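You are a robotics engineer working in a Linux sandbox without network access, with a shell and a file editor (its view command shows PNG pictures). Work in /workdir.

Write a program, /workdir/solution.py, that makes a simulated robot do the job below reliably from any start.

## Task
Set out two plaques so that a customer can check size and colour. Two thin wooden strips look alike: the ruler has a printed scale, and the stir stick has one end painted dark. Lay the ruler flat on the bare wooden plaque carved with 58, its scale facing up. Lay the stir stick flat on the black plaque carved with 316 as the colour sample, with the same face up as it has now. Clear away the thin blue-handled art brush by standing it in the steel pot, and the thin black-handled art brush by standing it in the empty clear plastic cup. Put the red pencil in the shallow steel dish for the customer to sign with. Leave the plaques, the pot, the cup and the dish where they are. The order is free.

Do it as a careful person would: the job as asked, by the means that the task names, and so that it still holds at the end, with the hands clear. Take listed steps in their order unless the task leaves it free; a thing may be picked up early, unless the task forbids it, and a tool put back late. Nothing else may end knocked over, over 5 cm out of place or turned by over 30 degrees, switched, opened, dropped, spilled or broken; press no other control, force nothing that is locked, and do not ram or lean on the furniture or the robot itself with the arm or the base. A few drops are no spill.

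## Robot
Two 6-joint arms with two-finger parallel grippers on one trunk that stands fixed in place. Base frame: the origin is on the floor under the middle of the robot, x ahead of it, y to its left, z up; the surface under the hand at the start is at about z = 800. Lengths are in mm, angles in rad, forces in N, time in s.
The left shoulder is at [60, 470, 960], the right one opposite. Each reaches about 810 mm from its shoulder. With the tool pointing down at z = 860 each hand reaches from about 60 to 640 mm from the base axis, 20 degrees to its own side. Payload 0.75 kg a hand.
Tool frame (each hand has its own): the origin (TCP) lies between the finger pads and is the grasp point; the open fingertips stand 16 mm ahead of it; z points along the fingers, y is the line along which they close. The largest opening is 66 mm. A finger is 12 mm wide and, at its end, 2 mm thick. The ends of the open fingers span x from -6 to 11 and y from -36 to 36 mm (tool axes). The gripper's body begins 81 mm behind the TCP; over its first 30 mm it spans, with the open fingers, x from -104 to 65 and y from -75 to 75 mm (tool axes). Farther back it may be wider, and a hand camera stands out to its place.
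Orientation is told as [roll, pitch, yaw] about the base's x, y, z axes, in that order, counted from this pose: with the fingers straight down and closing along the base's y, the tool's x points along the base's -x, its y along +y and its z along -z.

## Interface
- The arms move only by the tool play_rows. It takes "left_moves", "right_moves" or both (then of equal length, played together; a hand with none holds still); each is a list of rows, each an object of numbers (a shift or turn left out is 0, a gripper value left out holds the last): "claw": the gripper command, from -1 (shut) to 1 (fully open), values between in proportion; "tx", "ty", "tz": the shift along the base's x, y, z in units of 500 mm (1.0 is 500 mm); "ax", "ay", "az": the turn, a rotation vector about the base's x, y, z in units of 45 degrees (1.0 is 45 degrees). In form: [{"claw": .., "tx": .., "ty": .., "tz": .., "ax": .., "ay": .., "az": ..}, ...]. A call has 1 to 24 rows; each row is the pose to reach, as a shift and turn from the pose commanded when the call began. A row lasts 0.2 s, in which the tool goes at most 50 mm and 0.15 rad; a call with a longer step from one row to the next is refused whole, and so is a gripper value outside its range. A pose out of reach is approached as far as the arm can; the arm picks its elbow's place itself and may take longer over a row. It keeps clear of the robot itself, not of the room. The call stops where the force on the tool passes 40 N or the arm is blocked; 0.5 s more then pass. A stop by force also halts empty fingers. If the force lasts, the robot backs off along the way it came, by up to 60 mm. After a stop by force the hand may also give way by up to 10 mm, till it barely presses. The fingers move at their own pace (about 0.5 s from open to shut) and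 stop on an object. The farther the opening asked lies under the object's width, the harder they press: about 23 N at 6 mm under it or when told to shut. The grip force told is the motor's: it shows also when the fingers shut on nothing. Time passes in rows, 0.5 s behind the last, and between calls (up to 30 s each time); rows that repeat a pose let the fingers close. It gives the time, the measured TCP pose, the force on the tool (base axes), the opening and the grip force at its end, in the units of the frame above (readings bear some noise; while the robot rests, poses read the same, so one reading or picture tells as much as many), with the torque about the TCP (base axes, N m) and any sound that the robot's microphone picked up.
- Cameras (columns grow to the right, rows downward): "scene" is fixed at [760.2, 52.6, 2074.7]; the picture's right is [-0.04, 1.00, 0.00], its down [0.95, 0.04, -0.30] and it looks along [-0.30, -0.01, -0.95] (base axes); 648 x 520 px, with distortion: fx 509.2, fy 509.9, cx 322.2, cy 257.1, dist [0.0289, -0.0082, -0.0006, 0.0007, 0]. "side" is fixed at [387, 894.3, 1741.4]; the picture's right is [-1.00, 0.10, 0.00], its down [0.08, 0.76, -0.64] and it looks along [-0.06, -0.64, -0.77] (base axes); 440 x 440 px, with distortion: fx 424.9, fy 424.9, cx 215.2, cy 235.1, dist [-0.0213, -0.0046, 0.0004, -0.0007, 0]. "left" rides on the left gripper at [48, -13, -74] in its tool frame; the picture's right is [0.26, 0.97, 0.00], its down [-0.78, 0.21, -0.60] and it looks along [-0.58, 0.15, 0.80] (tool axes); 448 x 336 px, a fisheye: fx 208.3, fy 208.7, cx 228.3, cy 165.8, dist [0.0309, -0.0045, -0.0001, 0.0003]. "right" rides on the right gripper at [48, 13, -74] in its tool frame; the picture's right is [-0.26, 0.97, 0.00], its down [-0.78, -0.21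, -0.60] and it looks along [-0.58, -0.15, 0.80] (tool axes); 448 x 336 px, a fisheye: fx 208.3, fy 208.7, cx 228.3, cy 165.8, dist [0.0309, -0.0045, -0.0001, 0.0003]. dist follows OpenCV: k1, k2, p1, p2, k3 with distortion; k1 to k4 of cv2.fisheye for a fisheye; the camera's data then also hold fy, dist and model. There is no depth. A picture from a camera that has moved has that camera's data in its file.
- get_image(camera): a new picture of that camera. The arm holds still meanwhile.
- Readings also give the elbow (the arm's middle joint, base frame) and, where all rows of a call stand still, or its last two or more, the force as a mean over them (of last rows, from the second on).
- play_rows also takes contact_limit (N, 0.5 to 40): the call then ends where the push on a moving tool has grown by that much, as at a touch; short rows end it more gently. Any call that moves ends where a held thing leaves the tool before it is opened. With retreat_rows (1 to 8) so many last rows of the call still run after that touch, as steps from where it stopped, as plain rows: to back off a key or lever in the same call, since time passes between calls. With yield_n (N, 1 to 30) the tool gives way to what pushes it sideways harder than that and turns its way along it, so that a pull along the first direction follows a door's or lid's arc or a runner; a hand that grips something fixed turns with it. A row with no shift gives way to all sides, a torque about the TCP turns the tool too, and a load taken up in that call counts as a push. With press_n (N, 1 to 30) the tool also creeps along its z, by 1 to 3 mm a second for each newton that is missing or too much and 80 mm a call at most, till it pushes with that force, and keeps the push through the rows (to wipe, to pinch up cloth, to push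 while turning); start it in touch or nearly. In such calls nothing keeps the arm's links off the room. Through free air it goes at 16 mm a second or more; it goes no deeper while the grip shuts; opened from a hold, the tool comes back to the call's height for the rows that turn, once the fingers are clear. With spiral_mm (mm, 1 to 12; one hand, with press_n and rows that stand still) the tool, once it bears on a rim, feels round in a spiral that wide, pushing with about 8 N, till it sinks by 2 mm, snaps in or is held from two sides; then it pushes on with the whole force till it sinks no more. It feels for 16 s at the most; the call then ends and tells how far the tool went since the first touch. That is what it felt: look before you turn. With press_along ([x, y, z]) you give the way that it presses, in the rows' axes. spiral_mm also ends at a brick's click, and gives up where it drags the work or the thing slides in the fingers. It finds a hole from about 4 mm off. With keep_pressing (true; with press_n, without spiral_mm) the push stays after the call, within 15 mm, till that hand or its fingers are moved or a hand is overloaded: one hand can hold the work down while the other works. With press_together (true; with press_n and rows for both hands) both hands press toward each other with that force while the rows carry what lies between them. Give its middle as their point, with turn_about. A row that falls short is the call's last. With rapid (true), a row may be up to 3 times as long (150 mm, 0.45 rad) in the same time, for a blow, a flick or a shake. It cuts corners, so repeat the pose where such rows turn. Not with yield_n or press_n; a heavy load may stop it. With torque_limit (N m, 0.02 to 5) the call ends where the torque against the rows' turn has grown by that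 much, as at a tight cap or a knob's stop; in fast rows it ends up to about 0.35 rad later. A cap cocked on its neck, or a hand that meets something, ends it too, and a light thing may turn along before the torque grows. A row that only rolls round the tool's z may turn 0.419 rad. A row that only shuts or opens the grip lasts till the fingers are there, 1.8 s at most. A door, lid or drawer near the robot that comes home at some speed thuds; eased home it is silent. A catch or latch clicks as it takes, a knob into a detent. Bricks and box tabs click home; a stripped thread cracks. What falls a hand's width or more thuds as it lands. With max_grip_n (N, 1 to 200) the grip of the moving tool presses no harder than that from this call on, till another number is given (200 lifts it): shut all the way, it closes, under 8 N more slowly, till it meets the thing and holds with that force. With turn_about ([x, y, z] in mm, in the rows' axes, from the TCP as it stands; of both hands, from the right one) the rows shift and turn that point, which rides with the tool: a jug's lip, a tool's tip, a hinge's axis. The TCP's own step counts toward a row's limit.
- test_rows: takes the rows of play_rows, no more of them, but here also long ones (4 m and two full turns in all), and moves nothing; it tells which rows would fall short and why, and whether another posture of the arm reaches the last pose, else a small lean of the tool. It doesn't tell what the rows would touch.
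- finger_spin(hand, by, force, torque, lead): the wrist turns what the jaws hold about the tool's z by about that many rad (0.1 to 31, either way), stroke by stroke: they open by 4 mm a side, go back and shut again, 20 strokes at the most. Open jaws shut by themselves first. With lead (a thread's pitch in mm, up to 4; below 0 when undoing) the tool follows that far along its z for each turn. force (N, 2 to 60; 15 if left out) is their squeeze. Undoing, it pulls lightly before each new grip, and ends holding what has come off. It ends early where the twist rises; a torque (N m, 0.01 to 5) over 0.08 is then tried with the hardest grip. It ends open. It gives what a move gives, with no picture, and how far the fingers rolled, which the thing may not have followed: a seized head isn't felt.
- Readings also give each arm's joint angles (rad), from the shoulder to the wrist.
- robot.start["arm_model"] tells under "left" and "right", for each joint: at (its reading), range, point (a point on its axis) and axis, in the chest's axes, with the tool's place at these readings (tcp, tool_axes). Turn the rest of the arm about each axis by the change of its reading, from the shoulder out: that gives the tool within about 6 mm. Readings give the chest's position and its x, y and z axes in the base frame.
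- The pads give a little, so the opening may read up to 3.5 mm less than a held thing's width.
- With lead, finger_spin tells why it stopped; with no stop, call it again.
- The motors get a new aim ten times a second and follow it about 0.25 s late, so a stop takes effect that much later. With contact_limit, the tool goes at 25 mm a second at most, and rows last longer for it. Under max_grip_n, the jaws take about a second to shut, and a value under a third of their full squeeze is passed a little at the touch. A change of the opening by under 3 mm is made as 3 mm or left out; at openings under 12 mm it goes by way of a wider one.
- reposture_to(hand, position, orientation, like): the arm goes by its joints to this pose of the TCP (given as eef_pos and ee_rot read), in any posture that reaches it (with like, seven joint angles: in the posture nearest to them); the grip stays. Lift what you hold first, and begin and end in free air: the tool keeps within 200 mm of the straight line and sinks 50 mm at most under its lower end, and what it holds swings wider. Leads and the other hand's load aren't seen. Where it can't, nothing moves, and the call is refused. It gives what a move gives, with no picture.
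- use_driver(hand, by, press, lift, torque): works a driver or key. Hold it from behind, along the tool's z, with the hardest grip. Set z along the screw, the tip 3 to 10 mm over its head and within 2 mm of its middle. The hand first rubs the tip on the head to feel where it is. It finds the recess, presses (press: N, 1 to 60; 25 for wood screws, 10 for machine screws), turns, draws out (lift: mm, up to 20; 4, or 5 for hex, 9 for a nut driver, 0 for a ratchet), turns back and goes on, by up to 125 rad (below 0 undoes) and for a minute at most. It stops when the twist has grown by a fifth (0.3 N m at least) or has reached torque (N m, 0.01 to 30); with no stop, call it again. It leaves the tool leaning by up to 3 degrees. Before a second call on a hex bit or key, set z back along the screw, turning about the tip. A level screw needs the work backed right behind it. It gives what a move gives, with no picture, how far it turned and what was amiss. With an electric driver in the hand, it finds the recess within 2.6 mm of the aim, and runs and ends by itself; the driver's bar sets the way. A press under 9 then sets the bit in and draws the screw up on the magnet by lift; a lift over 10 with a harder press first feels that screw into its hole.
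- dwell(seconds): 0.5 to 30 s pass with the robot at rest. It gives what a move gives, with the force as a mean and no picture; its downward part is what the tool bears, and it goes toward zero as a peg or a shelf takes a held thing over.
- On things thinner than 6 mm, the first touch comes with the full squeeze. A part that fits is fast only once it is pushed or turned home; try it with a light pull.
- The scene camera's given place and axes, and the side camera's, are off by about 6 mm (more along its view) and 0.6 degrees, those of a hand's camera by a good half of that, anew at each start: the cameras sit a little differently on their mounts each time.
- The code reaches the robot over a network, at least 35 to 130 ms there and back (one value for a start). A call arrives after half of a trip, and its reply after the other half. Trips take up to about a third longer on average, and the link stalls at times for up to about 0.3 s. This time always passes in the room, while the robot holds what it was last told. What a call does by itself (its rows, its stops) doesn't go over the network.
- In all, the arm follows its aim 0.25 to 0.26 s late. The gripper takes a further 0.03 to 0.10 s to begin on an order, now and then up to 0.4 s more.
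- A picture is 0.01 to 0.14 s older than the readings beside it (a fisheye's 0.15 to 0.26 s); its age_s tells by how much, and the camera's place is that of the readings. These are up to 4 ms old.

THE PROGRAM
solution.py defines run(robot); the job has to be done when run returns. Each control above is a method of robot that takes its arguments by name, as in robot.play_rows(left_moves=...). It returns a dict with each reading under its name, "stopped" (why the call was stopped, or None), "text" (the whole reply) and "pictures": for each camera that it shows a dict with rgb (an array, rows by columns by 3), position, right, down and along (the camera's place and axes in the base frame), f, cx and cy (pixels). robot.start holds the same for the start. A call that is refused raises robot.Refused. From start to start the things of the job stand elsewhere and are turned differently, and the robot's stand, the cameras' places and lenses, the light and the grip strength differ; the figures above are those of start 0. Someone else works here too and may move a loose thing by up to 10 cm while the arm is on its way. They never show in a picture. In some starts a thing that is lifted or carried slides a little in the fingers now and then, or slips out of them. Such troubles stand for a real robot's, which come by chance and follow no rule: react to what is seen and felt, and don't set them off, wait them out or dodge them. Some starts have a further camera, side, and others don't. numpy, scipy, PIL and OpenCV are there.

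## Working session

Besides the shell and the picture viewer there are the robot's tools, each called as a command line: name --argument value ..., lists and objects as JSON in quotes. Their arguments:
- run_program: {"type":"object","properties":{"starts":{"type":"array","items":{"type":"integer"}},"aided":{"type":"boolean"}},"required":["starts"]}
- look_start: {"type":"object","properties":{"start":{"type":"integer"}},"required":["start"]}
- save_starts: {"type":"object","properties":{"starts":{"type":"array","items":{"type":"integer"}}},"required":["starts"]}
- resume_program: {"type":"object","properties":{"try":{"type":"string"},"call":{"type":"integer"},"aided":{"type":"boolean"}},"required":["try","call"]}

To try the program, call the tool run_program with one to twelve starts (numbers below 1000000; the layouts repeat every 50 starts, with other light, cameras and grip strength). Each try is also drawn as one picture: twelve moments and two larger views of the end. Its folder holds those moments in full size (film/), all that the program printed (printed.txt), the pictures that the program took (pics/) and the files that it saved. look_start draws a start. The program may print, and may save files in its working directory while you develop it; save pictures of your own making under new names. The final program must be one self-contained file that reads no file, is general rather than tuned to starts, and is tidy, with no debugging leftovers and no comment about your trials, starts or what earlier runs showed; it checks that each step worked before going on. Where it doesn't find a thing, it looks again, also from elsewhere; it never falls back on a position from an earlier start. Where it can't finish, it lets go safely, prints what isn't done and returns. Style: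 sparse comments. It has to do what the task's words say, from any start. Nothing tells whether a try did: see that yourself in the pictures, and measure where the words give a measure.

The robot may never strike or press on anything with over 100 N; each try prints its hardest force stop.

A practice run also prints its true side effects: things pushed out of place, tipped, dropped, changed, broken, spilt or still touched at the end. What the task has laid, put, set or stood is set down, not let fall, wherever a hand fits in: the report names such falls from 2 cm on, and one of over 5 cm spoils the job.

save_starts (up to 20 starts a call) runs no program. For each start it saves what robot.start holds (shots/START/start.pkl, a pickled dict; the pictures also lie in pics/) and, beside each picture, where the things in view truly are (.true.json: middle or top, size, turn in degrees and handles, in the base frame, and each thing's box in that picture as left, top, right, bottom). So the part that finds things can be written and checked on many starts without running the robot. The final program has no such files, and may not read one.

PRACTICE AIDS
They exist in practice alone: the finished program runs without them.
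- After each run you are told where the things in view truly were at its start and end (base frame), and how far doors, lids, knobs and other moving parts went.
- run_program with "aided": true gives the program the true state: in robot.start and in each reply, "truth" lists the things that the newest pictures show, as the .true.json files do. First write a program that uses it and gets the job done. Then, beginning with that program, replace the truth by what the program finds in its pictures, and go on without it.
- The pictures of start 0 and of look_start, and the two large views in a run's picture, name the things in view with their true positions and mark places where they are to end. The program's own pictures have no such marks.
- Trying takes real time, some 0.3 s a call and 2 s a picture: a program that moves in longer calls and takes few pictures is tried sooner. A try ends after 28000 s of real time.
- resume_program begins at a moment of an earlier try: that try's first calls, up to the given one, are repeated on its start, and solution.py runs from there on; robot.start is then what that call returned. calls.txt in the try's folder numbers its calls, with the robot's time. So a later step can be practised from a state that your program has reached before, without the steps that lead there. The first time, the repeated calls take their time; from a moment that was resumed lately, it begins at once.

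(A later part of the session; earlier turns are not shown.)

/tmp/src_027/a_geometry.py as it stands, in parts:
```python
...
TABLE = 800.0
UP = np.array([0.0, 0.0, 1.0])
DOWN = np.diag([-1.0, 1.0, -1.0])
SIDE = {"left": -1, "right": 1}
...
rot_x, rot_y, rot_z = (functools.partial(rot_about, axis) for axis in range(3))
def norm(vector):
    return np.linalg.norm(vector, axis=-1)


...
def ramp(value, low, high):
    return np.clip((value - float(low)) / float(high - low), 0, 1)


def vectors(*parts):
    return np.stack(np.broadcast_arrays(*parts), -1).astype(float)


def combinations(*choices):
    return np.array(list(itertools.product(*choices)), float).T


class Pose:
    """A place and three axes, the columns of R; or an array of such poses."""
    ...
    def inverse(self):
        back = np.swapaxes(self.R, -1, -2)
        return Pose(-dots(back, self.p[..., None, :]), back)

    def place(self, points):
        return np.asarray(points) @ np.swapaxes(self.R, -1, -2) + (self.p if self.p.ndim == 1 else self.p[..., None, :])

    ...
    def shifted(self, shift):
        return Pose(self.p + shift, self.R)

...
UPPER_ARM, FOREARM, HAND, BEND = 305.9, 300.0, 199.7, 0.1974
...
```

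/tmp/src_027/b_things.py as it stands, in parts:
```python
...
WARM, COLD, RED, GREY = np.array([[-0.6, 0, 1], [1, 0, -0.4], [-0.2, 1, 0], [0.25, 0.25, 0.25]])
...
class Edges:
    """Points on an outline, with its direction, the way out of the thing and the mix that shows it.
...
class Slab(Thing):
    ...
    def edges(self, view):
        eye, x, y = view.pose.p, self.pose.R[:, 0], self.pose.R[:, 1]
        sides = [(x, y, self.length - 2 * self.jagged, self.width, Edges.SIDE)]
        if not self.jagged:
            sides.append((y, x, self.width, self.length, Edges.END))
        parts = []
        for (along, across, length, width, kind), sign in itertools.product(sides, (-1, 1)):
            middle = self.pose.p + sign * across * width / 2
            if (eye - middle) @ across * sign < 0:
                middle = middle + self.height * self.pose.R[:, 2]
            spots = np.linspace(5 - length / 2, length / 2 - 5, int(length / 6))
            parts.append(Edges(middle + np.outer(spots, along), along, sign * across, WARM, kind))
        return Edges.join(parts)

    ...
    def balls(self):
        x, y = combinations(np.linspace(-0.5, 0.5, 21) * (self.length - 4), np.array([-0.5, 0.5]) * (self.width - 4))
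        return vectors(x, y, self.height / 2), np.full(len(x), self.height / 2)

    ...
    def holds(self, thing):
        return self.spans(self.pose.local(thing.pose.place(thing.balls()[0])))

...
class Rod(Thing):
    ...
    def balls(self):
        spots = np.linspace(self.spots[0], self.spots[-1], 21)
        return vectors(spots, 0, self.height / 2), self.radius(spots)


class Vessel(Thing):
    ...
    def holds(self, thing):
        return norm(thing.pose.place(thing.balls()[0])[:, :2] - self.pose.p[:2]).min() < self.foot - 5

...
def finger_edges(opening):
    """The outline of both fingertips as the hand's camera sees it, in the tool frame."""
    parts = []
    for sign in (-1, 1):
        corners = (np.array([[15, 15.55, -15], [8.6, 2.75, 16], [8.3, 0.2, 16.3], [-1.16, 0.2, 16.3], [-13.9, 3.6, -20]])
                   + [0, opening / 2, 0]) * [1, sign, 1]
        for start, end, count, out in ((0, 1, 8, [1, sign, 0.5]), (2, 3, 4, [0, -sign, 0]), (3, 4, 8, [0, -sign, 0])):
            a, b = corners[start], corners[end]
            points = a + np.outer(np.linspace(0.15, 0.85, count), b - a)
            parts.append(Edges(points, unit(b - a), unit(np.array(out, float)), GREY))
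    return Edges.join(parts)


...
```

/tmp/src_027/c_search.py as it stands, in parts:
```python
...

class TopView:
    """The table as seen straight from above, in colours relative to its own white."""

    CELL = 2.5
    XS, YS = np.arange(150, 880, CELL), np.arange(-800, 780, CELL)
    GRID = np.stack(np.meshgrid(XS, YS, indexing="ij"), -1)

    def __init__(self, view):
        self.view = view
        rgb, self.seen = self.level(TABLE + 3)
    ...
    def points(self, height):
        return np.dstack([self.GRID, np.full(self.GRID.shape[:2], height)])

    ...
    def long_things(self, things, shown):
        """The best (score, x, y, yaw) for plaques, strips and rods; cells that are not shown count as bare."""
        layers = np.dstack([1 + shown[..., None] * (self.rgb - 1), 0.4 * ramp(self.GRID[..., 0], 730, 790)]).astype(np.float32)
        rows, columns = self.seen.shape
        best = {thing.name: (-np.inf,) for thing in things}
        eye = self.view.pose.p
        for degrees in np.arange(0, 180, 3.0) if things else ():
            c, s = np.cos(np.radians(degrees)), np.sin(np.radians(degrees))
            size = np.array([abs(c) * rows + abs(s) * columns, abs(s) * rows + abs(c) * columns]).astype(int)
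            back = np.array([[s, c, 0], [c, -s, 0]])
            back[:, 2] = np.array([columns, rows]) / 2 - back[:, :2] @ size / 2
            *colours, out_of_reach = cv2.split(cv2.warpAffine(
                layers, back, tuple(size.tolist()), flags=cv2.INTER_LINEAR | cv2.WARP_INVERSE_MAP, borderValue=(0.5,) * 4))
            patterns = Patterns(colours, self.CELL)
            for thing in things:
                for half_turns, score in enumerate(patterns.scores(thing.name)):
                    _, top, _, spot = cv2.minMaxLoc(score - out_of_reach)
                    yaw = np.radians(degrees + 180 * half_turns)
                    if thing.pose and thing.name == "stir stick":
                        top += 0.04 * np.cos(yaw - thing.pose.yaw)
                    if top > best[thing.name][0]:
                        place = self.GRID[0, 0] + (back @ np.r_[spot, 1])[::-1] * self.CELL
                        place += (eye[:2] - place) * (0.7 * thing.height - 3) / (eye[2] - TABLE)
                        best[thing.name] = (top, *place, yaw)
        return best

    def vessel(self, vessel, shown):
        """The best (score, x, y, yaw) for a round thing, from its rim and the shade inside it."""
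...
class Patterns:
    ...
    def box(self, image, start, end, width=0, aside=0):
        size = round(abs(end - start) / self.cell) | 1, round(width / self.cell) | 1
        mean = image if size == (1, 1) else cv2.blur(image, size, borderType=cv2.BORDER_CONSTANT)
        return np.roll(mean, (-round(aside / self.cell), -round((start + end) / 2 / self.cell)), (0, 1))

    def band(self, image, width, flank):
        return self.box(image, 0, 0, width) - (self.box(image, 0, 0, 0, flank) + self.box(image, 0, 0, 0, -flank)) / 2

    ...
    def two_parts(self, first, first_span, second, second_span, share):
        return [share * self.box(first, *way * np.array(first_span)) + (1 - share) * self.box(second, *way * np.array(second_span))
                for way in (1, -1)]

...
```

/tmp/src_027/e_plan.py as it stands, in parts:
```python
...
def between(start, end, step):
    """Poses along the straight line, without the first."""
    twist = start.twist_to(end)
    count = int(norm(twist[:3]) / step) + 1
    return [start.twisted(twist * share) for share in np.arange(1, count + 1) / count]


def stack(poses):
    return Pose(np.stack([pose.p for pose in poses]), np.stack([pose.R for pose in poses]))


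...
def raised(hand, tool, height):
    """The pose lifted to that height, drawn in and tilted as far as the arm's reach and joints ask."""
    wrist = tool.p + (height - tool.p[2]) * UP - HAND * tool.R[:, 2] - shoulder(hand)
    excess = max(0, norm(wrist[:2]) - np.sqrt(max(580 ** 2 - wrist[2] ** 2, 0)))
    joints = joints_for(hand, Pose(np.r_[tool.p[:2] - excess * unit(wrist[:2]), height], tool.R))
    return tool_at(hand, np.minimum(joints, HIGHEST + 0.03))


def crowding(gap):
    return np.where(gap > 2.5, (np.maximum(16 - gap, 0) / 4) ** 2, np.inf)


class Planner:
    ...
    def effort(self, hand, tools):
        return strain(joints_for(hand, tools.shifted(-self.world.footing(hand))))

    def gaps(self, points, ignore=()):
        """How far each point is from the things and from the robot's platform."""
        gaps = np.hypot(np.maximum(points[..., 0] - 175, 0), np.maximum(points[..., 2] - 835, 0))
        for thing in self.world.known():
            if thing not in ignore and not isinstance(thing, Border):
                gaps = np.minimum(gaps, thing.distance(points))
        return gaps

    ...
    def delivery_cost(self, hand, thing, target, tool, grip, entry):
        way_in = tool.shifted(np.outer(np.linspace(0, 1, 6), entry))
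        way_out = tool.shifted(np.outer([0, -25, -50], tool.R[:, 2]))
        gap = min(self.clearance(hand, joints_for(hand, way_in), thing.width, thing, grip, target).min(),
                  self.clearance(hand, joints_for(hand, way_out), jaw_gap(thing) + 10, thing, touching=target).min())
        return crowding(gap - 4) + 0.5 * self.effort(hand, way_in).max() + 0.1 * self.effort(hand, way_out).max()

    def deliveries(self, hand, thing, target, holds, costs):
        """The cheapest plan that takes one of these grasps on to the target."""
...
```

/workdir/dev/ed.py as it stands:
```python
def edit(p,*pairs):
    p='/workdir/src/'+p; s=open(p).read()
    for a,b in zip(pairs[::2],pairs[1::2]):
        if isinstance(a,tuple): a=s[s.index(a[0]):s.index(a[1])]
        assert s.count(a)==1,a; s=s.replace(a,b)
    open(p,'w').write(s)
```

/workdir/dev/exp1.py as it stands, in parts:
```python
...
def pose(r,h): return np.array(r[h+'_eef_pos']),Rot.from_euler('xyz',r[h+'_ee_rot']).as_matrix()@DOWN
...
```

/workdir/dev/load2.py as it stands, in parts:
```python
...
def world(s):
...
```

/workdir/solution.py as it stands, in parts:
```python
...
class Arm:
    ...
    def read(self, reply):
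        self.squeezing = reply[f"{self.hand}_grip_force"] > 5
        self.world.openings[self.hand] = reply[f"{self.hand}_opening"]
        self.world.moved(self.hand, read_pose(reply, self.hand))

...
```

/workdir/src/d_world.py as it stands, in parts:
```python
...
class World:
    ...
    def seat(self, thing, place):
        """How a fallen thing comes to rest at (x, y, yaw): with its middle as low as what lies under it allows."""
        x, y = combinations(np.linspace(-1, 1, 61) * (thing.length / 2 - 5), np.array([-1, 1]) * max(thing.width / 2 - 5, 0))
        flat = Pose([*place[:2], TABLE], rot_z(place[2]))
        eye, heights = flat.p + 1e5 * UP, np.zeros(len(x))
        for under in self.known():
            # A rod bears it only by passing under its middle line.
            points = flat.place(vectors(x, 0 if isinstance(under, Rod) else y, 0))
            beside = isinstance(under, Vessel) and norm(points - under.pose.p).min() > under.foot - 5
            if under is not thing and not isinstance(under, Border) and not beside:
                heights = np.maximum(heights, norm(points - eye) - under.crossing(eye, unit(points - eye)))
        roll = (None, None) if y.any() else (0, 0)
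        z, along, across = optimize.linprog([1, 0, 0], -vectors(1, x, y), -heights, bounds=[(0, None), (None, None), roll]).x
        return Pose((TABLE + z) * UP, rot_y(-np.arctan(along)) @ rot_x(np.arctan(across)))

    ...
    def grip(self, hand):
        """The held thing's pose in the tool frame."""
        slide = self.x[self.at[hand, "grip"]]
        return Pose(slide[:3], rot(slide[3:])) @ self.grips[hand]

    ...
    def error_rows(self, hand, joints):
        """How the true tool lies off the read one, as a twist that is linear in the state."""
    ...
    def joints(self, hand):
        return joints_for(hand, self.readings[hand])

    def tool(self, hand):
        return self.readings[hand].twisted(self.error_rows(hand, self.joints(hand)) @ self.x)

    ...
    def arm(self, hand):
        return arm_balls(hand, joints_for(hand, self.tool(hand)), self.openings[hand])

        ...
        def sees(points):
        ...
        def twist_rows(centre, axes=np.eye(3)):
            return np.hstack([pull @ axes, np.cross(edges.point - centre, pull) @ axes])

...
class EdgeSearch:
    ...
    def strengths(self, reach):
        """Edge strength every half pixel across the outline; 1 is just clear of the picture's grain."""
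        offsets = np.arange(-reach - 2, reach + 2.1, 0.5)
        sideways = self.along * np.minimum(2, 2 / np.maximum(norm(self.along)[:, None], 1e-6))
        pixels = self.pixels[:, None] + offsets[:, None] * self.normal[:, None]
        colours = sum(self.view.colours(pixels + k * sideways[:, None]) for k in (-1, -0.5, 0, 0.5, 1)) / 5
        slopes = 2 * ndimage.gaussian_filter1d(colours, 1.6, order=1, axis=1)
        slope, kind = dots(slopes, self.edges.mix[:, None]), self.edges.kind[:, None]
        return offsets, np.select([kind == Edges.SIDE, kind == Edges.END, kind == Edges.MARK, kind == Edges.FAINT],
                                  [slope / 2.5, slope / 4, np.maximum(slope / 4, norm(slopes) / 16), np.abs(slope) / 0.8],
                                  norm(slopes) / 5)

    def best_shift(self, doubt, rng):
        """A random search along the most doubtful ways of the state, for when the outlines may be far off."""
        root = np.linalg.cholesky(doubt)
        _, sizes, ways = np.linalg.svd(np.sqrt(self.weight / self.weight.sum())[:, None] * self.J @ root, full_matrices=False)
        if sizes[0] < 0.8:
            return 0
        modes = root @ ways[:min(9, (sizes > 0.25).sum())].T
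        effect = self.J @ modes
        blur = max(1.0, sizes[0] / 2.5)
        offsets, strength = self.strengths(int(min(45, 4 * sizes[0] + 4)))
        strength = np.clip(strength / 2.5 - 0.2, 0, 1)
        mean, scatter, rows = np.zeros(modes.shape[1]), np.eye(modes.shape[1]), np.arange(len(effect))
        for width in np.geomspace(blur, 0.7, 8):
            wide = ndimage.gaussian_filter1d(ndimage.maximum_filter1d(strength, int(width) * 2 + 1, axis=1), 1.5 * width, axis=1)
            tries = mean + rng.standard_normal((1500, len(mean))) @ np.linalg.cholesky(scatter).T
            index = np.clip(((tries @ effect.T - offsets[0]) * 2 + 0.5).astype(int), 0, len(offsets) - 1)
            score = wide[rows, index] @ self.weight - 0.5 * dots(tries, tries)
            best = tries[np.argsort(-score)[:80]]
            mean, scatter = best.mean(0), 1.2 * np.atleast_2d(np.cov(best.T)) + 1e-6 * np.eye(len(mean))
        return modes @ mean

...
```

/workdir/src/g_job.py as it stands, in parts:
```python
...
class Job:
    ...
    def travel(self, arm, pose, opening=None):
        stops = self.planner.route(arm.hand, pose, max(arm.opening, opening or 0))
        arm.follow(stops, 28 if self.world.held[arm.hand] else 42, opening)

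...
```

resume_program --try "027_start150" --call 177 --aided true

```text
start 150: the program ran to its end; ended at 759 s after 152 calls; force stops 0; side effects: none; picture: runs/030_start150/film.png
truly, at the start (base frame, mm): ruler middle [437.0, -365.0, 801.0], turned -98.0 degrees; bare plaque middle [672.0, -346.0, 809.0], turned -94.0 degrees; stir stick middle [470.0, 190.0, 802.0], turned -90.0 degrees; black plaque middle [610.0, 160.0, 809.0], turned -90.0 degrees; art brush middle [410.0, 179.0, 805.0], turned 110.0 degrees; brush pot middle [466.0, -4.0, 852.0], turned 87.0 degrees; art brush middle [333.0, -352.0, 805.0], turned -101.0 degrees; mixing cup middle [348.0, -134.0, 843.0], turned -67.0 degrees; pencil middle [320.0, 133.0, 804.0], turned 72.0 degrees; steel parts dish middle [372.0, 522.0, 820.0], turned 50.0 degrees
truly, at the end (base frame, mm): ruler middle [663.0, -365.0, 821.0], turned -93.0 degrees; bare plaque middle [672.0, -346.0, 809.0], turned -94.0 degrees; stir stick middle [601.0, 157.0, 821.0], turned -90.0 degrees; black plaque middle [610.0, 160.0, 809.0], turned -90.0 degrees; art brush middle [493.0, -12.0, 898.0], turned -15.0 degrees; brush pot middle [466.0, -4.0, 852.0], turned 87.0 degrees; art brush middle [363.0, -172.0, 890.0], turned -68.0 degrees; mixing cup middle [348.0, -134.0, 843.0], turned -67.0 degrees; pencil middle [353.0, 555.0, 834.0], turned 120.0 degrees; steel parts dish middle [372.0, 522.0, 820.0], turned 50.0 degrees
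truly, parts that move: middle table drawer slides from 0 (shut) to 320 (open) mm: 0 at the start, 0 to 0 on the way, 0 at the end; right table drawer slides from 0 (shut) to 320 (open) mm: 0 at the start, 0 to 0 on the way, 0 at the end; left table drawer slides from 0 (shut) to 320 (open) mm: 0 at the start, 0 to 0 on the way, 0 at the end
Trying again: the pencil is not where it was.
Trying again: the pencil is not where it was.
Trying again: the pencil is not where it was.
Trying again: the black brush is not where it was.
Trying again: the black brush is not where it was.
Trying again: the black brush is not where it was.
Trying again: the pencil is not where it was.
Trying again: the pencil is not where it was.
Trying again: the pencil is not where it was.
Trying again: the black brush is not where it was.
Trying again: the black brush is not where it was.
Trying again: the black brush is not where it was.
Trying again: the pencil is not where it was.
Trying again: the black brush is not where it was.
Not done: the pencil is not in its place at the dish.
Not done: the black brush is not in its place at the cup.
```

```bash
cd /workdir; for r in 029 030; do grep "PICK\|SETBACK\|SEAT\|DRAG\|jaws 0" runs/${r}_start150/log.txt | grep -v "pencil\|black brush" | cut -c1-150; echo; done; export OMP_NUM_THREADS=1; cat dev/ok.py; python dev/ok.py runs/027_*
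```

```text
[1] SEAT stir stick 800.0 [0. 0. 0.]
[1] PICK stir stick>black plaque left cost 15 spot -60 pitch 0 flip 1 goal [ 0.  10.  26.5] carry
[13]  jaws 0 -> 25.9 26.8 [406.2 249.2 815.9] 
[33]  jaws 0 -> 5.6 27.3 [316.2 118.  817.6] 
[49] PICK blue brush>pot left cost 2 spot 15 pitch -10 flip 1 goal [ 28.9  -7.7 108.6] carry
[61]  jaws 0 -> 7.7 27.1 [402.6 182.3 817.4] 
[89]  jaws 0 -> 8.0 26.9 [ 332.1 -370.2  815.2] 

[1] SEAT stir stick 800.0 [0. 0. 0.]
[101] PICK stir stick>black plaque left cost 25 spot -120 pitch 0 flip 1 goal [ 0. 10. 24.] carry
[111]  jaws 0 -> 25.9 27.4 [341.7 294.7 815.5] 
[123] PICK blue brush>pot left cost 3 spot 15 pitch -10 flip 1 goal [ 28.9  -7.7 108.6] carry
[134]  jaws 0 -> 7.7 27.3 [369.2 173.5 816.8] 

import sys,glob,re
# one line of setbacks and notable events per run
for d in sys.argv[1:]:
    L=open(d+'/log.txt').read().split('\n')
    ev=[l for l in L if re.search('SETBACK|DRAG|Traceback|LOST|>table.* cost',l) and 'DELIVER' not in l]
    F=max([abs(float(m.group(1))) for l in L for m in [re.search(r'(?:F|press \[[^\]]*\]) \[[^,]*,[^,]*, ([^\]]*)\]',l)] if m])
    print(d.split('/')[-1],'Fz',F,'|',' | '.join(e[:70] for e in ev))
027_start128 Fz 16.6 | 
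027_start138 Fz 15.4 | 
027_start150 Fz 20.0 | [44] SETBACK the stir stick slipped out of the fingers | [59] SETBACK the fingers did not get hold of the stir stick | [125] SETBACK the fingers did not get hold of the stir stick | [136] SETBACK the stir stick is not where it was | [150] SETBACK the fingers did not get hold of the stir stick | [161] SETBACK the fingers did not get hold of the stir stick | [174] SETBACK the fingers did not get hold of the stir stick
027_start153 Fz 15.9 | [112] SETBACK the right arm did not finish a move (stopped in row 1 (r
027_start155 Fz 18.6 | [78] PICK blue brush>table left cost 12 spot -12 pitch 0 flip 0 goal [ | [102] SETBACK the blue brush is not where it was
027_start156 Fz 15.4 | 
027_start157 Fz 16.3 | [10] SETBACK the ruler is not where it was | [83] PICK blue brush>table left cost 12 spot -12 pitch 0 flip 0 goal [
027_start158 Fz 16.8 | [78] PICK blue brush>table left cost 12 spot -12 pitch 0 flip 0 goal [
027_start159 Fz 15.7 | 
027_start161 Fz 13.5 | [80] SETBACK the blue brush is not where it was
027_start163 Fz 16.6 | [63] SETBACK the pencil is not where it was | [91] PICK blue brush>table left cost 13 spot -12 pitch 0 flip 0 goal [
027_start164 Fz 15.3 | [58] SETBACK the pencil is not where it was
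```

```bash
cd /workdir; cat src/a_geometry.py; cat dev/build.py; cd dev; python build.py; awk 'length>130 {print FILENAME": "FNR": "length}' ../src/*.py; python - <<'E'
import ast,collections,re
src=open('/workdir/solution.py').read()
t=ast.parse(src)
names=collections.Counter(re.findall(r'[A-Za-z_]\w*',src))
for n in ast.walk(t):
    if isinstance(n,(ast.FunctionDef,ast.ClassDef)) and names[n.name]<2: print('unused def',n.name)
    if isinstance(n,ast.alias) and names[(n.asname or n.name).split('.')[0]]<2: print('unused import',n.name)
    if isinstance(n,ast.Name) and isinstance(n.ctx,ast.Store) and names[n.id]<2: print('unused name',n.id)
    if isinstance(n,ast.Attribute) and isinstance(n.ctx,ast.Store) and names[n.attr]<2: print('unused attr',n.attr)
for f in ast.walk(t):
    if isinstance(f,ast.FunctionDef):
        st={n.id for n in ast.walk(f) if isinstance(n,ast.Name) and isinstance(n.ctx,ast.Store)}|{a.arg for a in f.args.args}
        ld={n.id for n in ast.walk(f) if isinstance(n,ast.Name) and isinstance(n.ctx,ast.Load)}
        u=st-ld-{'_','self'}
        if u: print(f.name,u)
E
```

```text
"""Lays the ruler and the stir stick on their plaques, stands the brushes and puts the pencil in the dish.

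The scene camera finds the things. The hand cameras follow their edges, which also tells where the
hands truly are, and every grasp and release is steered by that. Lengths in mm, angles in rad.
"""
import collections
import contextlib
import copy
import dataclasses
import functools
import itertools

import cv2
import numpy as np
from scipy import ndimage, optimize
from scipy.spatial.transform import Rotation

TABLE = 800.0
UP = np.array([0.0, 0.0, 1.0])
DOWN = np.diag([-1.0, 1.0, -1.0])
SIDE = {"left": -1, "right": 1}


# ---------------------------------------------------------------- geometry

def rot(vector):
    return Rotation.from_rotvec(vector).as_matrix()


def turn_of(matrix):
    return Rotation.from_matrix(np.array(matrix)).as_rotvec()


def rot_about(axis, angle):
    i, j = (axis + 1) % 3, (axis + 2) % 3
    R = np.zeros(np.shape(angle) + (3, 3))
    R[..., axis, axis] = 1
    R[..., i, i] = R[..., j, j] = np.cos(angle)
    R[..., j, i], R[..., i, j] = np.sin(angle), -np.sin(angle)
    return R


rot_x, rot_y, rot_z = (functools.partial(rot_about, axis) for axis in range(3))


def norm(vector):
    return np.linalg.norm(vector, axis=-1)


def unit(vector):
    return vector / np.maximum(norm(vector), 1e-9)[..., None]


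def dots(a, b):
    return (a * b).sum(-1)


def ramp(value, low, high):
    return np.clip((value - float(low)) / float(high - low), 0, 1)


def vectors(*parts):
    return np.stack(np.broadcast_arrays(*parts), -1).astype(float)


def combinations(*choices):
    return np.array(list(itertools.product(*choices)), float).T


class Pose:
    """A place and three axes, the columns of R; or an array of such poses."""

    def __init__(self, p, R):
        self.p = np.asarray(p, float)
        self.R = np.broadcast_to(R, self.p.shape + (3,))

    def __getitem__(self, index):
        return Pose(self.p[index], self.R[index])

    def __matmul__(self, inner):
        return Pose(self.p + dots(self.R, inner.p[..., None, :]), self.R @ inner.R)

    @property
    def yaw(self):
        return np.arctan2(self.R[..., 1, 0], self.R[..., 0, 0])

    def inverse(self):
        back = np.swapaxes(self.R, -1, -2)
        return Pose(-dots(back, self.p[..., None, :]), back)

    def place(self, points):
        return np.asarray(points) @ np.swapaxes(self.R, -1, -2) + (self.p if self.p.ndim == 1 else self.p[..., None, :])

    def local(self, points):
        return (np.asarray(points) - self.p) @ self.R

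    def shifted(self, shift):
        return Pose(self.p + shift, self.R)

    def twisted(self, twist):
        return Pose(self.p + twist[:3], rot(twist[3:]) @ self.R)

    def twist_to(self, end):
        return np.r_[end.p - self.p, turn_of(end.R @ self.R.T)]


class View:
    """A picture with its lens and the camera's pose."""

    def __init__(self, picture):
        self.rgb = picture["rgb"].astype(np.float32)
        self.pose = Pose(picture["position"], Rotation.from_matrix(
            np.column_stack([picture["right"], picture["down"], picture["along"]])).as_matrix())
        self.focal = np.array([picture["f"], picture.get("fy", picture["f"])])
        self.middle = np.array([picture["cx"], picture["cy"]])
        self.dist = np.r_[picture.get("dist", []), np.zeros(5)]
        self.fisheye = picture.get("model") == "fisheye"

    def at(self, pose):
        view = copy.copy(self)
        view.pose = pose
        return view

    def project(self, points):
        x, y, z = np.moveaxis(self.pose.local(points), -1, 0)
        k = self.dist
        if self.fisheye:
            r = np.maximum(np.hypot(x, y), 1e-9)
            angle = np.minimum(np.arctan2(r, z), 1.7)
            scale = angle * np.polyval([k[3], k[2], k[1], k[0], 1], angle ** 2) / r
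            u, v = x * scale, y * scale
        else:
            a, b = (np.clip(c / np.maximum(z, 1), -1.5, 1.5) for c in (x, y))
            r2 = a * a + b * b
            scale = np.polyval([k[4], k[1], k[0], 1], r2)
            u = a * scale + 2 * k[2] * a * b + k[3] * (r2 + 2 * a * a)
            v = b * scale + k[2] * (r2 + 2 * b * b) + 2 * k[3] * a * b
        return np.stack([u, v], -1) * self.focal + self.middle

    def shows(self, pixels, margin=4):
        size = np.array(self.rgb.shape[1::-1])
        inside = ((pixels > margin) & (pixels < size - 1 - margin)).all(-1)
        if self.fisheye:
            inside &= np.linalg.norm(pixels - self.middle, axis=-1) < size[0] / 2 - margin
        return inside

    def colours(self, pixels):
        flat = pixels.reshape(len(pixels), -1, 2).astype(np.float32)
        colours = cv2.remap(self.rgb, flat[..., 0], flat[..., 1], cv2.INTER_LINEAR, borderMode=cv2.BORDER_REPLICATE)
        return colours.reshape(*pixels.shape[:-1], 3)

    def changes(self, earlier, points):
        """From 0 to 1, how much each point looks unlike it did in an earlier picture of the same camera."""
        difference = copy.copy(self)
        difference.rgb = cv2.GaussianBlur(self.rgb - earlier.rgb, (0, 0), 0.8)
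        grain = np.median(norm(difference.rgb))
        return ramp(norm(difference.colours(self.project(points))), 2 * grain + 4, 3 * grain + 9)


# ---------------------------------------------------------------- the arms' kinematics and shape

UPPER_ARM, FOREARM, HAND, BEND = 305.9, 300.0, 199.7, 0.1974
LOWEST, HIGHEST = np.array([[-2.0, -1.5, 0.62, -2.0, 0.4, -2.8], [2.0, 1.12, 2.95, 2.0, 2.08, 2.8]])
JOINT_ENDS = np.array([[-3.0, -1.75, 0.1, -3.0, -1.75, -3.0], [3.0, 1.19, 3.05, 3.0, 2.15, 3.0]])
FINGERTIP = np.array([3.7, 0, 16.3])


def other(hand):
    return "left" if hand == "right" else "right"


def shoulder(hand):
    return np.array([60.0, -470.0 * SIDE[hand], 960.0])


def skeleton(hand, joints):
    """The elbow, the wrist and the tool's pose."""
    q, side = np.moveaxis(joints, -1, 0), SIDE[hand]
    fore = rot_z(side * q[0]) @ rot_y(q[1] + q[2])
    elbow = shoulder(hand) + UPPER_ARM * (rot_z(side * q[0]) @ rot_y(q[1] + BEND))[..., 2]
    wrist = elbow + FOREARM * fore[..., 2]
    R = fore @ rot_z(side * q[3]) @ rot_y(q[4]) @ rot_z(side * q[5])
    return elbow, wrist, Pose(wrist + HAND * R[..., 2], R)


def tool_at(hand, joints):
    return skeleton(hand, joints)[2]


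def joints_for(hand, tool):
    """The joint angles for a tool pose; the arm is stretched out toward one that is too far."""
    wrist, side = tool.p - HAND * tool.R[..., 2] - shoulder(hand), SIDE[hand]
    bend = np.arccos(np.clip((dots(wrist, wrist) - UPPER_ARM ** 2 - FOREARM ** 2) / (2 * UPPER_ARM * FOREARM), -1, 1))
    lean = np.arctan2(norm(wrist[..., :2]), wrist[..., 2]) - np.arctan2(FOREARM * np.sin(bend), UPPER_ARM + FOREARM * np.cos(bend))
    heading = np.arctan2(wrist[..., 1], wrist[..., 0])
    M = rot_y(-lean - bend) @ rot_z(-heading) @ tool.R
    return vectors(side * heading, lean - BEND, bend + BEND, side * np.arctan2(M[..., 1, 2], M[..., 0, 2]),
                   np.arccos(np.clip(M[..., 2, 2], -1, 1)), side * np.arctan2(M[..., 2, 1], -M[..., 2, 0]))


def strain(joints):
    """What a posture costs; infinite outside the range in which the arm works well."""
    elbow, twist, wrist, roll = np.moveaxis(joints, -1, 0)[2:]
    beyond = np.maximum([(1.15 - elbow) / 0.25, (0.85 - elbow) / 0.05, np.abs(twist) / 1.5,
                         (0.8 - wrist) / 0.25, (np.abs(roll) - 2.4) / 0.3], 0)
    return np.where(((joints > LOWEST) & (joints < HIGHEST)).all(-1), (beyond ** 2).sum(0), np.inf)


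def gripper_balls(opening):
    """Balls (x, y, z, radius) that cover the gripper, in the tool frame."""
    finger = np.array([[0, 1.4, 15, 1.4], [3.7, 1.4, 15, 1.4], [7.4, 1.4, 15, 1.4], [-1, 3, 8, 3], [7, 3, 8, 3],
                       [-2.5, 5, -2, 5], [7, 5, -2, 5], [-4, 8, -15, 8], [7, 8, -15, 8], [-5, 14, -32, 14],
                       [8, 14, -32, 14], [-8, 20, -58, 21], [8, 20, -58, 21], [8, 38, -58, 20]]) + [0, opening / 2, 0, 0]
    body = [[0, y, -100, 27] for y in (-54, -27, 0, 27, 54)] + [
        [45, -14, -88, 24], [45, 14, -88, 24], [42, 0, -122, 28], [-50, 0, -116, 30], [-80, -10, -106, 28],
        [-80, 10, -106, 28], [0, 0, -130, 42], [0, 0, -165, 42]]
    return np.vstack([finger, finger * [1, -1, 1, 1], body])


def arm_balls(hand, joints, opening):
    """The middles and radii of balls that cover the gripper and the forearm."""
    elbow, wrist, tool = skeleton(hand, joints)
    balls = gripper_balls(opening)
    fore = wrist[..., None, :] + np.linspace(0, 1, 9)[:, None] * (elbow - wrist)[..., None, :]
    return np.concatenate([tool.place(balls[:, :3]), fore], -2), np.r_[balls[:, 3], [42] * 9]


def first_hit(eye, rays, middles, radii):
    """How far each ray runs before it meets one of the balls."""
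    along = rays @ (middles - eye).T
    hit = (dots(middles - eye, middles - eye) - along ** 2 < radii ** 2) & (along > 0)
    return np.where(hit, along, np.inf).min(1)


import glob,sys
def text(upto='z',extra=None):
    s=''.join(open(f).read() for f in sorted(glob.glob('/workdir/src/*.py')) if f.split('/')[-1][0]<=upto)
    return s+(open(extra).read() if extra else '')
if __name__=='__main__':
    s=text('z',sys.argv[1] if len(sys.argv)>1 else None).rstrip()+'\n'
    open('/workdir/solution.py','w').write(s); open('/workdir/dev/sol.py','w').write(text())
../src/a_geometry.py: 194: 131
../src/b_things.py: 79: 140
../src/b_things.py: 129: 133
../src/b_things.py: 159: 139
../src/b_things.py: 204: 141
../src/c_search.py: 171: 131
../src/e_plan.py: 87: 133
../src/e_plan.py: 88: 139
../src/e_plan.py: 209: 133
unused def run
unused def __matmul__
__init__ {'blue', 'green', 'red'}
```

```bash
cd /workdir/dev; export OMP_NUM_THREADS=1; awk 'length>120 {print FILENAME":"FNR": "$0}' ../src/*.py | sed 's/^..\/src\///'
```

```text
a_geometry.py:194:     lean = np.arctan2(norm(wrist[..., :2]), wrist[..., 2]) - np.arctan2(FOREARM * np.sin(bend), UPPER_ARM + FOREARM * np.cos(bend))
a_geometry.py:213:                        [8, 14, -32, 14], [-8, 20, -58, 21], [8, 20, -58, 21], [8, 38, -58, 20]]) + [0, opening / 2, 0, 0]
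b_things.py:78:         """Whether the upper face bears print, seen from close by; unlike the wood's grain, it changes along the strip."""
b_things.py:79:         x, y = np.meshgrid(np.arange(6 - self.length / 2, self.length / 2 - 6, 0.5), np.arange(4 - self.width / 2, self.width / 2 - 4, 0.5))
b_things.py:82:         near = ndimage.binary_erosion(sees(points.reshape(-1, 3)).reshape(x.shape) & (away < away.min() + 25), np.ones((1, 21)))
b_things.py:95:         x, y, yaw = combinations(np.linspace(-40, 40, 9), np.linspace(-48, 48, 25), np.radians(np.linspace(-16, 16, 17)))
b_things.py:129:             points = middle + np.outer([-0.35, 0, 0.35], across) * self.radius(spot) + np.cross(x, across) * self.radius(spot) * 0.85
b_things.py:159:             ring = Edges(self.pose.p + radius * out + height * UP, np.cross(UP, out), out, GREY, Edges.FAINT if self.faint else Edges.SIDE)
b_things.py:173:         return np.where((radial < self.foot + (self.rim - self.foot) * shares + 1.5) & (reach > 0), reach, np.inf).min(1)
b_things.py:204:     brush = [(-112, 1.1), (-82, 2.2), (-42, 3.2), (-2, 4.0), (23, 4.4), (38, 4.2), (51, 3.3), (82.5, 2.8), (90, 3.6), (100, 2.6), (112, 0.9)]
b_things.py:224:         corners = (np.array([[15, 15.55, -15], [8.6, 2.75, 16], [8.3, 0.2, 16.3], [-1.16, 0.2, 16.3], [-13.9, 3.6, -20]])
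c_search.py:70:         layers = np.dstack([1 + shown[..., None] * (self.rgb - 1), 0.4 * ramp(self.GRID[..., 0], 730, 790)]).astype(np.float32)
c_search.py:80:                 layers, back, tuple(size.tolist()), flags=cv2.INTER_LINEAR | cv2.WARP_INVERSE_MAP, borderValue=(0.5,) * 4))
c_search.py:105:         disc = cv2.getStructuringElement(cv2.MORPH_ELLIPSE, (int(1.8 * vessel.rim / self.CELL) | 1,) * 2).astype(np.float32)
c_search.py:171:         return [share * self.box(first, *way * np.array(first_span)) + (1 - share) * self.box(second, *way * np.array(second_span))
c_search.py:182:             return self.two_parts(self.band(self.wood, 20, 21), (-150, 62), self.band(self.dark, 20, 21), (68, 150), 0.6)
c_search.py:194:         handle = self.blue_line if name == "blue brush" else self.dark_line * (1 - self.blue_line) * (1 - self.warm_line)
d_world.py:86:         x, y = combinations(np.linspace(-1, 1, 61) * (thing.length / 2 - 5), np.array([-1, 1]) * max(thing.width / 2 - 5, 0))
d_world.py:96:         z, along, across = optimize.linprog([1, 0, 0], -vectors(1, x, y), -heights, bounds=[(0, None), (None, None), roll]).x
d_world.py:239:             J -= (twist_rows(tool.p) * ~(held | (owners == "fingers"))[:, None]) @ self.error_rows(camera, self.joints(camera))
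d_world.py:325:                                   [slope / 2.5, slope / 4, np.maximum(slope / 4, norm(slopes) / 16), np.abs(slope) / 0.8],
d_world.py:331:         _, sizes, ways = np.linalg.svd(np.sqrt(self.weight / self.weight.sum())[:, None] * self.J @ root, full_matrices=False)
d_world.py:341:             wide = ndimage.gaussian_filter1d(ndimage.maximum_filter1d(strength, int(width) * 2 + 1, axis=1), 1.5 * width, axis=1)
e_plan.py:74:     """Tool poses in a strip's frame: the first three raise it by one end till it hangs, the rest lay it on its other face."""
e_plan.py:87:         along, across, tilt, turn = combinations((-20, 0, 20), np.arange(-30, 31, 10), np.radians(np.arange(-21, 22, 7)), (0, np.pi))
e_plan.py:88:         poses = Pose(vectors(along, across, target.height + 2.5 + (thing.width / 2 + 7) * np.abs(np.sin(tilt))), rot_x(tilt) @ rot_z(turn))
e_plan.py:159:         """The narrowest gap in each posture. The fingertips and their load may meet the table and what is in touching."""
e_plan.py:209:             cost = total[i, j] + self.delivery_cost(hand, thing, target, tools[i, j], holds[i].inverse(), target.pose.R @ entries[j])
e_plan.py:227:         return self.deliveries(hand, self.world.held[hand], target, stack([self.world.grip(hand).inverse()]), np.zeros(1))
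e_plan.py:246:                     + self.effort(hand, tools).max() + crowding(gap - 3) + crowding(self.gaps(swept, [thing]).min() - 15))
e_plan.py:286:             gaps = [self.gaps(pose.place(thing.balls()[0]), [thing]).min() for pose in [start] + between(start, end, 10)]
g_job.py:3: TARGETS = {"ruler": "bare plaque", "stir stick": "black plaque", "pencil": "dish", "blue brush": "pot", "black brush": "cup"}
g_job.py:4: LOOKOUTS = [(hand, Pose([x, -y * side, 1090], DOWN)) for x, y in ((280, 400), (330, 150)) for hand, side in SIDE.items()]
g_job.py:241:                 for pose in (raised(hand, arm.tool, TABLE + 290), raised(hand, place, TABLE + 290), place.shifted(35 * UP)):
```

```bash
cd /workdir/dev; export OMP_NUM_THREADS=1; cp -r ../src /tmp/src_030; python - <<'E'
from ed import edit
edit('a_geometry.py',
'''    lean = np.arctan2(norm(wrist[..., :2]), wrist[..., 2]) - np.arctan2(FOREARM * np.sin(bend), UPPER_ARM + FOREARM * np.cos(bend))
''','''    lean = (np.arctan2(norm(wrist[..., :2]), wrist[..., 2])
            - np.arctan2(FOREARM * np.sin(bend), UPPER_ARM + FOREARM * np.cos(bend)))
''',
'''[8, 38, -58, 20]]) + [0, opening / 2, 0, 0]
''','''[8, 38, -58, 20]])
    finger[:, 1] += opening / 2
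''')
edit('b_things.py',
'''        """Whether the upper face bears print, seen from close by; unlike the wood's grain, it changes along the strip."""
        x, y = np.meshgrid(np.arange(6 - self.length / 2, self.length / 2 - 6, 0.5), np.arange(4 - self.width / 2, self.width / 2 - 4, 0.5))
''','''        """Whether a close view shows print on the upper face; unlike the wood's grain, it changes along the strip."""
        end, side = self.length / 2 - 6, self.width / 2 - 4
        x, y = np.meshgrid(np.arange(-end, end, 0.5), np.arange(-side, side, 0.5))
''',
'''        near = ndimage.binary_erosion(sees(points.reshape(-1, 3)).reshape(x.shape) & (away < away.min() + 25), np.ones((1, 21)))
''','''        visible = sees(points.reshape(-1, 3)).reshape(x.shape)
        near = ndimage.binary_erosion(visible & (away < away.min() + 25), np.ones((1, 21)))
''',
'''        x, y, yaw = combinations(np.linspace(-40, 40, 9), np.linspace(-48, 48, 25), np.radians(np.linspace(-16, 16, 17)))
''','''        x, y, yaw = combinations(np.arange(-40, 41, 10), np.arange(-48, 49, 4), np.radians(np.arange(-16, 17, 2)))
''',
'''            points = middle + np.outer([-0.35, 0, 0.35], across) * self.radius(spot) + np.cross(x, across) * self.radius(spot) * 0.85
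''','''            points = middle + (np.outer([-0.35, 0, 0.35], across) + 0.85 * np.cross(x, across)) * self.radius(spot)
''',
'''        parts = []
        for radius, height in [(self.rim''','''        parts, kind = [], Edges.FAINT if self.faint else Edges.SIDE
        for radius, height in [(self.rim''',
'''out, GREY, Edges.FAINT if self.faint else Edges.SIDE)''','''out, GREY, kind)''',
'''        return np.where((radial < self.foot + (self.rim - self.foot) * shares + 1.5) & (reach > 0), reach, np.inf).min(1)
''','''        inside = radial < self.foot + (self.rim - self.foot) * shares + 1.5
        return np.where(inside & (reach > 0), reach, np.inf).min(1)
''',
'''(51, 3.3), (82.5, 2.8), (90''','''(51, 3.3),
             (82.5, 2.8), (90''',
'''        corners = (np.array([[15, 15.55, -15], [8.6, 2.75, 16], [8.3, 0.2, 16.3], [-1.16, 0.2, 16.3], [-13.9, 3.6, -20]])
                   + [0, opening / 2, 0]) * [1, sign, 1]
''','''        corners = (shape + [0, opening / 2, 0]) * [1, sign, 1]
''',
'''    """The outline of both fingertips as the hand's camera sees it, in the tool frame."""
''','''    """The outline of both fingertips as the hand's camera sees it, in the tool frame."""
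    shape = np.array([[15, 15.55, -15], [8.6, 2.75, 16], [8.3, 0.2, 16.3], [-1.16, 0.2, 16.3], [-13.9, 3.6, -20]])
''')
edit('c_search.py',
'''        layers = np.dstack([1 + shown[..., None] * (self.rgb - 1), 0.4 * ramp(self.GRID[..., 0], 730, 790)]).astype(np.float32)
''','''        far = 0.4 * ramp(self.GRID[..., 0], 730, 790)
        layers = np.dstack([1 + shown[..., None] * (self.rgb - 1), far]).astype(np.float32)
''',
'''            *colours, out_of_reach = cv2.split(cv2.warpAffine(
                layers, back, tuple(size.tolist()), flags=cv2.INTER_LINEAR | cv2.WARP_INVERSE_MAP, borderValue=(0.5,) * 4))
''','''            turned = cv2.warpAffine(layers, back, tuple(size.tolist()), flags=WARP, borderValue=(0.5,) * 4)
            *colours, out_of_reach = cv2.split(turned)
''',
'''class TopView:
''','''WARP = cv2.INTER_LINEAR | cv2.WARP_INVERSE_MAP


class TopView:
''',
'''flags=cv2.INTER_LINEAR | cv2.WARP_INVERSE_MAP,
                          borderMode''','''flags=WARP, borderMode''',
'''        disc = cv2.getStructuringElement(cv2.MORPH_ELLIPSE, (int(1.8 * vessel.rim / self.CELL) | 1,) * 2).astype(np.float32)
''','''        size = int(1.8 * vessel.rim / self.CELL) | 1
        disc = cv2.getStructuringElement(cv2.MORPH_ELLIPSE, (size, size)).astype(np.float32)
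''',
'''        return [share * self.box(first, *way * np.array(first_span)) + (1 - share) * self.box(second, *way * np.array(second_span))
                for way in (1, -1)]
''','''        return [share * self.box(first, *way * np.array(first_span))
                + (1 - share) * self.box(second, *way * np.array(second_span)) for way in (1, -1)]
''',
'''            return self.two_parts(self.band(self.wood, 20, 21), (-150, 62), self.band(self.dark, 20, 21), (68, 150), 0.6)
''','''            bare, painted = self.band(self.wood, 20, 21), self.band(self.dark, 20, 21)
            return self.two_parts(bare, (-150, 62), painted, (68, 150), 0.6)
''',
'''        handle = self.blue_line if name == "blue brush" else self.dark_line * (1 - self.blue_line) * (1 - self.warm_line)
''','''        handle = self.blue_line
        if name == "black brush":
            handle = self.dark_line * (1 - self.blue_line) * (1 - self.warm_line)
''')
edit('d_world.py',
'''        x, y = combinations(np.linspace(-1, 1, 61) * (thing.length / 2 - 5), np.array([-1, 1]) * max(thing.width / 2 - 5, 0))
''','''        end, side = thing.length / 2 - 5, max(thing.width / 2 - 5, 0)
        x, y = combinations(np.linspace(-end, end, 61), (-side, side))
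''',
'''        roll = (None, None) if y.any() else (0, 0)
        z, along, across = optimize.linprog([1, 0, 0], -vectors(1, x, y), -heights, bounds=[(0, None), (None, None), roll]).x
''','''        bounds = [(0, None), (None, None), (None, None) if side else (0, 0)]
        z, along, across = optimize.linprog([1, 0, 0], -vectors(1, x, y), -heights, bounds=bounds).x
''',
'''            J -= (twist_rows(tool.p) * ~(held | (owners == "fingers"))[:, None]) @ self.error_rows(camera, self.joints(camera))
''','''            fixed = ~held & (owners != "fingers")
            J -= (twist_rows(tool.p) * fixed[:, None]) @ self.error_rows(camera, self.joints(camera))
''',
'''        return offsets, np.select([kind == Edges.SIDE, kind == Edges.END, kind == Edges.MARK, kind == Edges.FAINT],
                                  [slope / 2.5, slope / 4, np.maximum(slope / 4, norm(slopes) / 16), np.abs(slope) / 0.8],
                                  norm(slopes) / 5)
''','''        return offsets, np.select(
            [kind == Edges.SIDE, kind == Edges.END, kind == Edges.MARK, kind == Edges.FAINT],
            [slope / 2.5, slope / 4, np.maximum(slope / 4, norm(slopes) / 16), np.abs(slope) / 0.8], norm(slopes) / 5)
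''',
'''        root = np.linalg.cholesky(doubt)
        _, sizes, ways = np.linalg.svd(np.sqrt(self.weight / self.weight.sum())[:, None] * self.J @ root, full_matrices=False)
''','''        root, shares = np.linalg.cholesky(doubt), self.weight / self.weight.sum()
        _, sizes, ways = np.linalg.svd(np.sqrt(shares)[:, None] * self.J @ root, full_matrices=False)
''',
'''            wide = ndimage.gaussian_filter1d(ndimage.maximum_filter1d(strength, int(width) * 2 + 1, axis=1), 1.5 * width, axis=1)
''','''            wide = ndimage.gaussian_filter1d(ndimage.maximum_filter1d(strength, int(width) * 2 + 1), 1.5 * width)
''')
edit('e_plan.py',
'''    """Tool poses in a strip's frame: the first three raise it by one end till it hangs, the rest lay it on its other face."""
''','''    """Tool poses in a strip's frame: three raise it by one end till it hangs, the rest lay it on its other face."""
''',
'''        along, across, tilt, turn = combinations((-20, 0, 20), np.arange(-30, 31, 10), np.radians(np.arange(-21, 22, 7)), (0, np.pi))
        poses = Pose(vectors(along, across, target.height + 2.5 + (thing.width / 2 + 7) * np.abs(np.sin(tilt))), rot_x(tilt) @ rot_z(turn))
''','''        tilts = np.radians(np.arange(-21, 22, 7))
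        along, across, tilt, turn = combinations((-20, 0, 20), np.arange(-30, 31, 10), tilts, (0, np.pi))
        height = target.height + 2.5 + (thing.width / 2 + 7) * np.abs(np.sin(tilt))
        poses = Pose(vectors(along, across, height), rot_x(tilt) @ rot_z(turn))
''',
'''        """The narrowest gap in each posture. The fingertips and their load may meet the table and what is in touching."""
''','''        """The narrowest gap in each posture. With touching, the fingertips and load may meet that and the table."""
''',
'''            cost = total[i, j] + self.delivery_cost(hand, thing, target, tools[i, j], holds[i].inverse(), target.pose.R @ entries[j])
''','''            entry = target.pose.R @ entries[j]
            cost = total[i, j] + self.delivery_cost(hand, thing, target, tools[i, j], holds[i].inverse(), entry)
''',
'''        return self.deliveries(hand, self.world.held[hand], target, stack([self.world.grip(hand).inverse()]), np.zeros(1))
''','''        holds = stack([self.world.grip(hand).inverse()])
        return self.deliveries(hand, self.world.held[hand], target, holds, np.zeros(1))
''',
'''                    + self.effort(hand, tools).max() + crowding(gap - 3) + crowding(self.gaps(swept, [thing]).min() - 15))
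''','''                    + self.effort(hand, tools).max() + crowding(gap - 3)
                    + crowding(self.gaps(swept, [thing]).min() - 15))
''',
'''            gaps = [self.gaps(pose.place(thing.balls()[0]), [thing]).min() for pose in [start] + between(start, end, 10)]
''','''            gaps = self.gaps(stack([start] + between(start, end, 10)).place(thing.balls()[0]), [thing]).min(-1)
''')
edit('g_job.py',
'''TARGETS = {"ruler": "bare plaque", "stir stick": "black plaque", "pencil": "dish", "blue brush": "pot", "black brush": "cup"}
LOOKOUTS = [(hand, Pose([x, -y * side, 1090], DOWN)) for x, y in ((280, 400), (330, 150)) for hand, side in SIDE.items()]
''','''TARGETS = {"ruler": "bare plaque", "stir stick": "black plaque", "pencil": "dish",
           "blue brush": "pot", "black brush": "cup"}
LOOKOUTS = [(hand, Pose([x, -y * SIDE[hand], 1090], DOWN)) for x, y in ((280, 400), (330, 150)) for hand in SIDE]
''',
'''                for pose in (raised(hand, arm.tool, TABLE + 290), raised(hand, place, TABLE + 290), place.shifted(35 * UP)):
                    self.travel(arm, pose)
''','''                for pose in (arm.tool, place):
                    self.travel(arm, raised(hand, pose, TABLE + 290))
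                self.travel(arm, place.shifted(35 * UP))
''')
E
awk 'length>120 {print FILENAME":"FNR": "$0}' ../src/*.py; python build.py trace.py; python -c "import sol"; ls ../runs/replay; ls
```

```text
calls.pkl
log.txt
al.py
al2.py
boot.pkl
boot.py
build.py
c1.py
c2.py
c3.py
c4.py
ch.py
ed.py
ev.py
exp1.py
exp2.py
exp3.py
exp4.py
exp5.py
exp6.py
exp7.py
exp8.py
faces.py
faces2.py
faces3.py
faces_s.py
fing.py
fing2.py
firsts.pkl
firsts.py
fit2.py
fitpost.py
fr.py
fz.py
gr.py
held.py
held2.py
hy.py
inplace.py
lo.py
lo2.py
load2.py
lying.py
m.py
margins.py
mont.py
moves.py
mv.py
mv2.py
mv3.py
occl.py
ok.py
onpl.py
ortho.py
pert.py
pert2.py
piv.py
piv2.py
piv3.py
post.pkl
post2.pkl
prof.py
replay.py
sagr.py
shapes.py
shapes2.py
slips.py
snap.py
snap2.py
sol.py
src_old
t2.py
t3.py
tplan.py
tr.py
trace.py
truth.py
tsearch.py
tturn.py
tw.py
tw2.py
tw3.py
v1.py
v2.py
way.py
```

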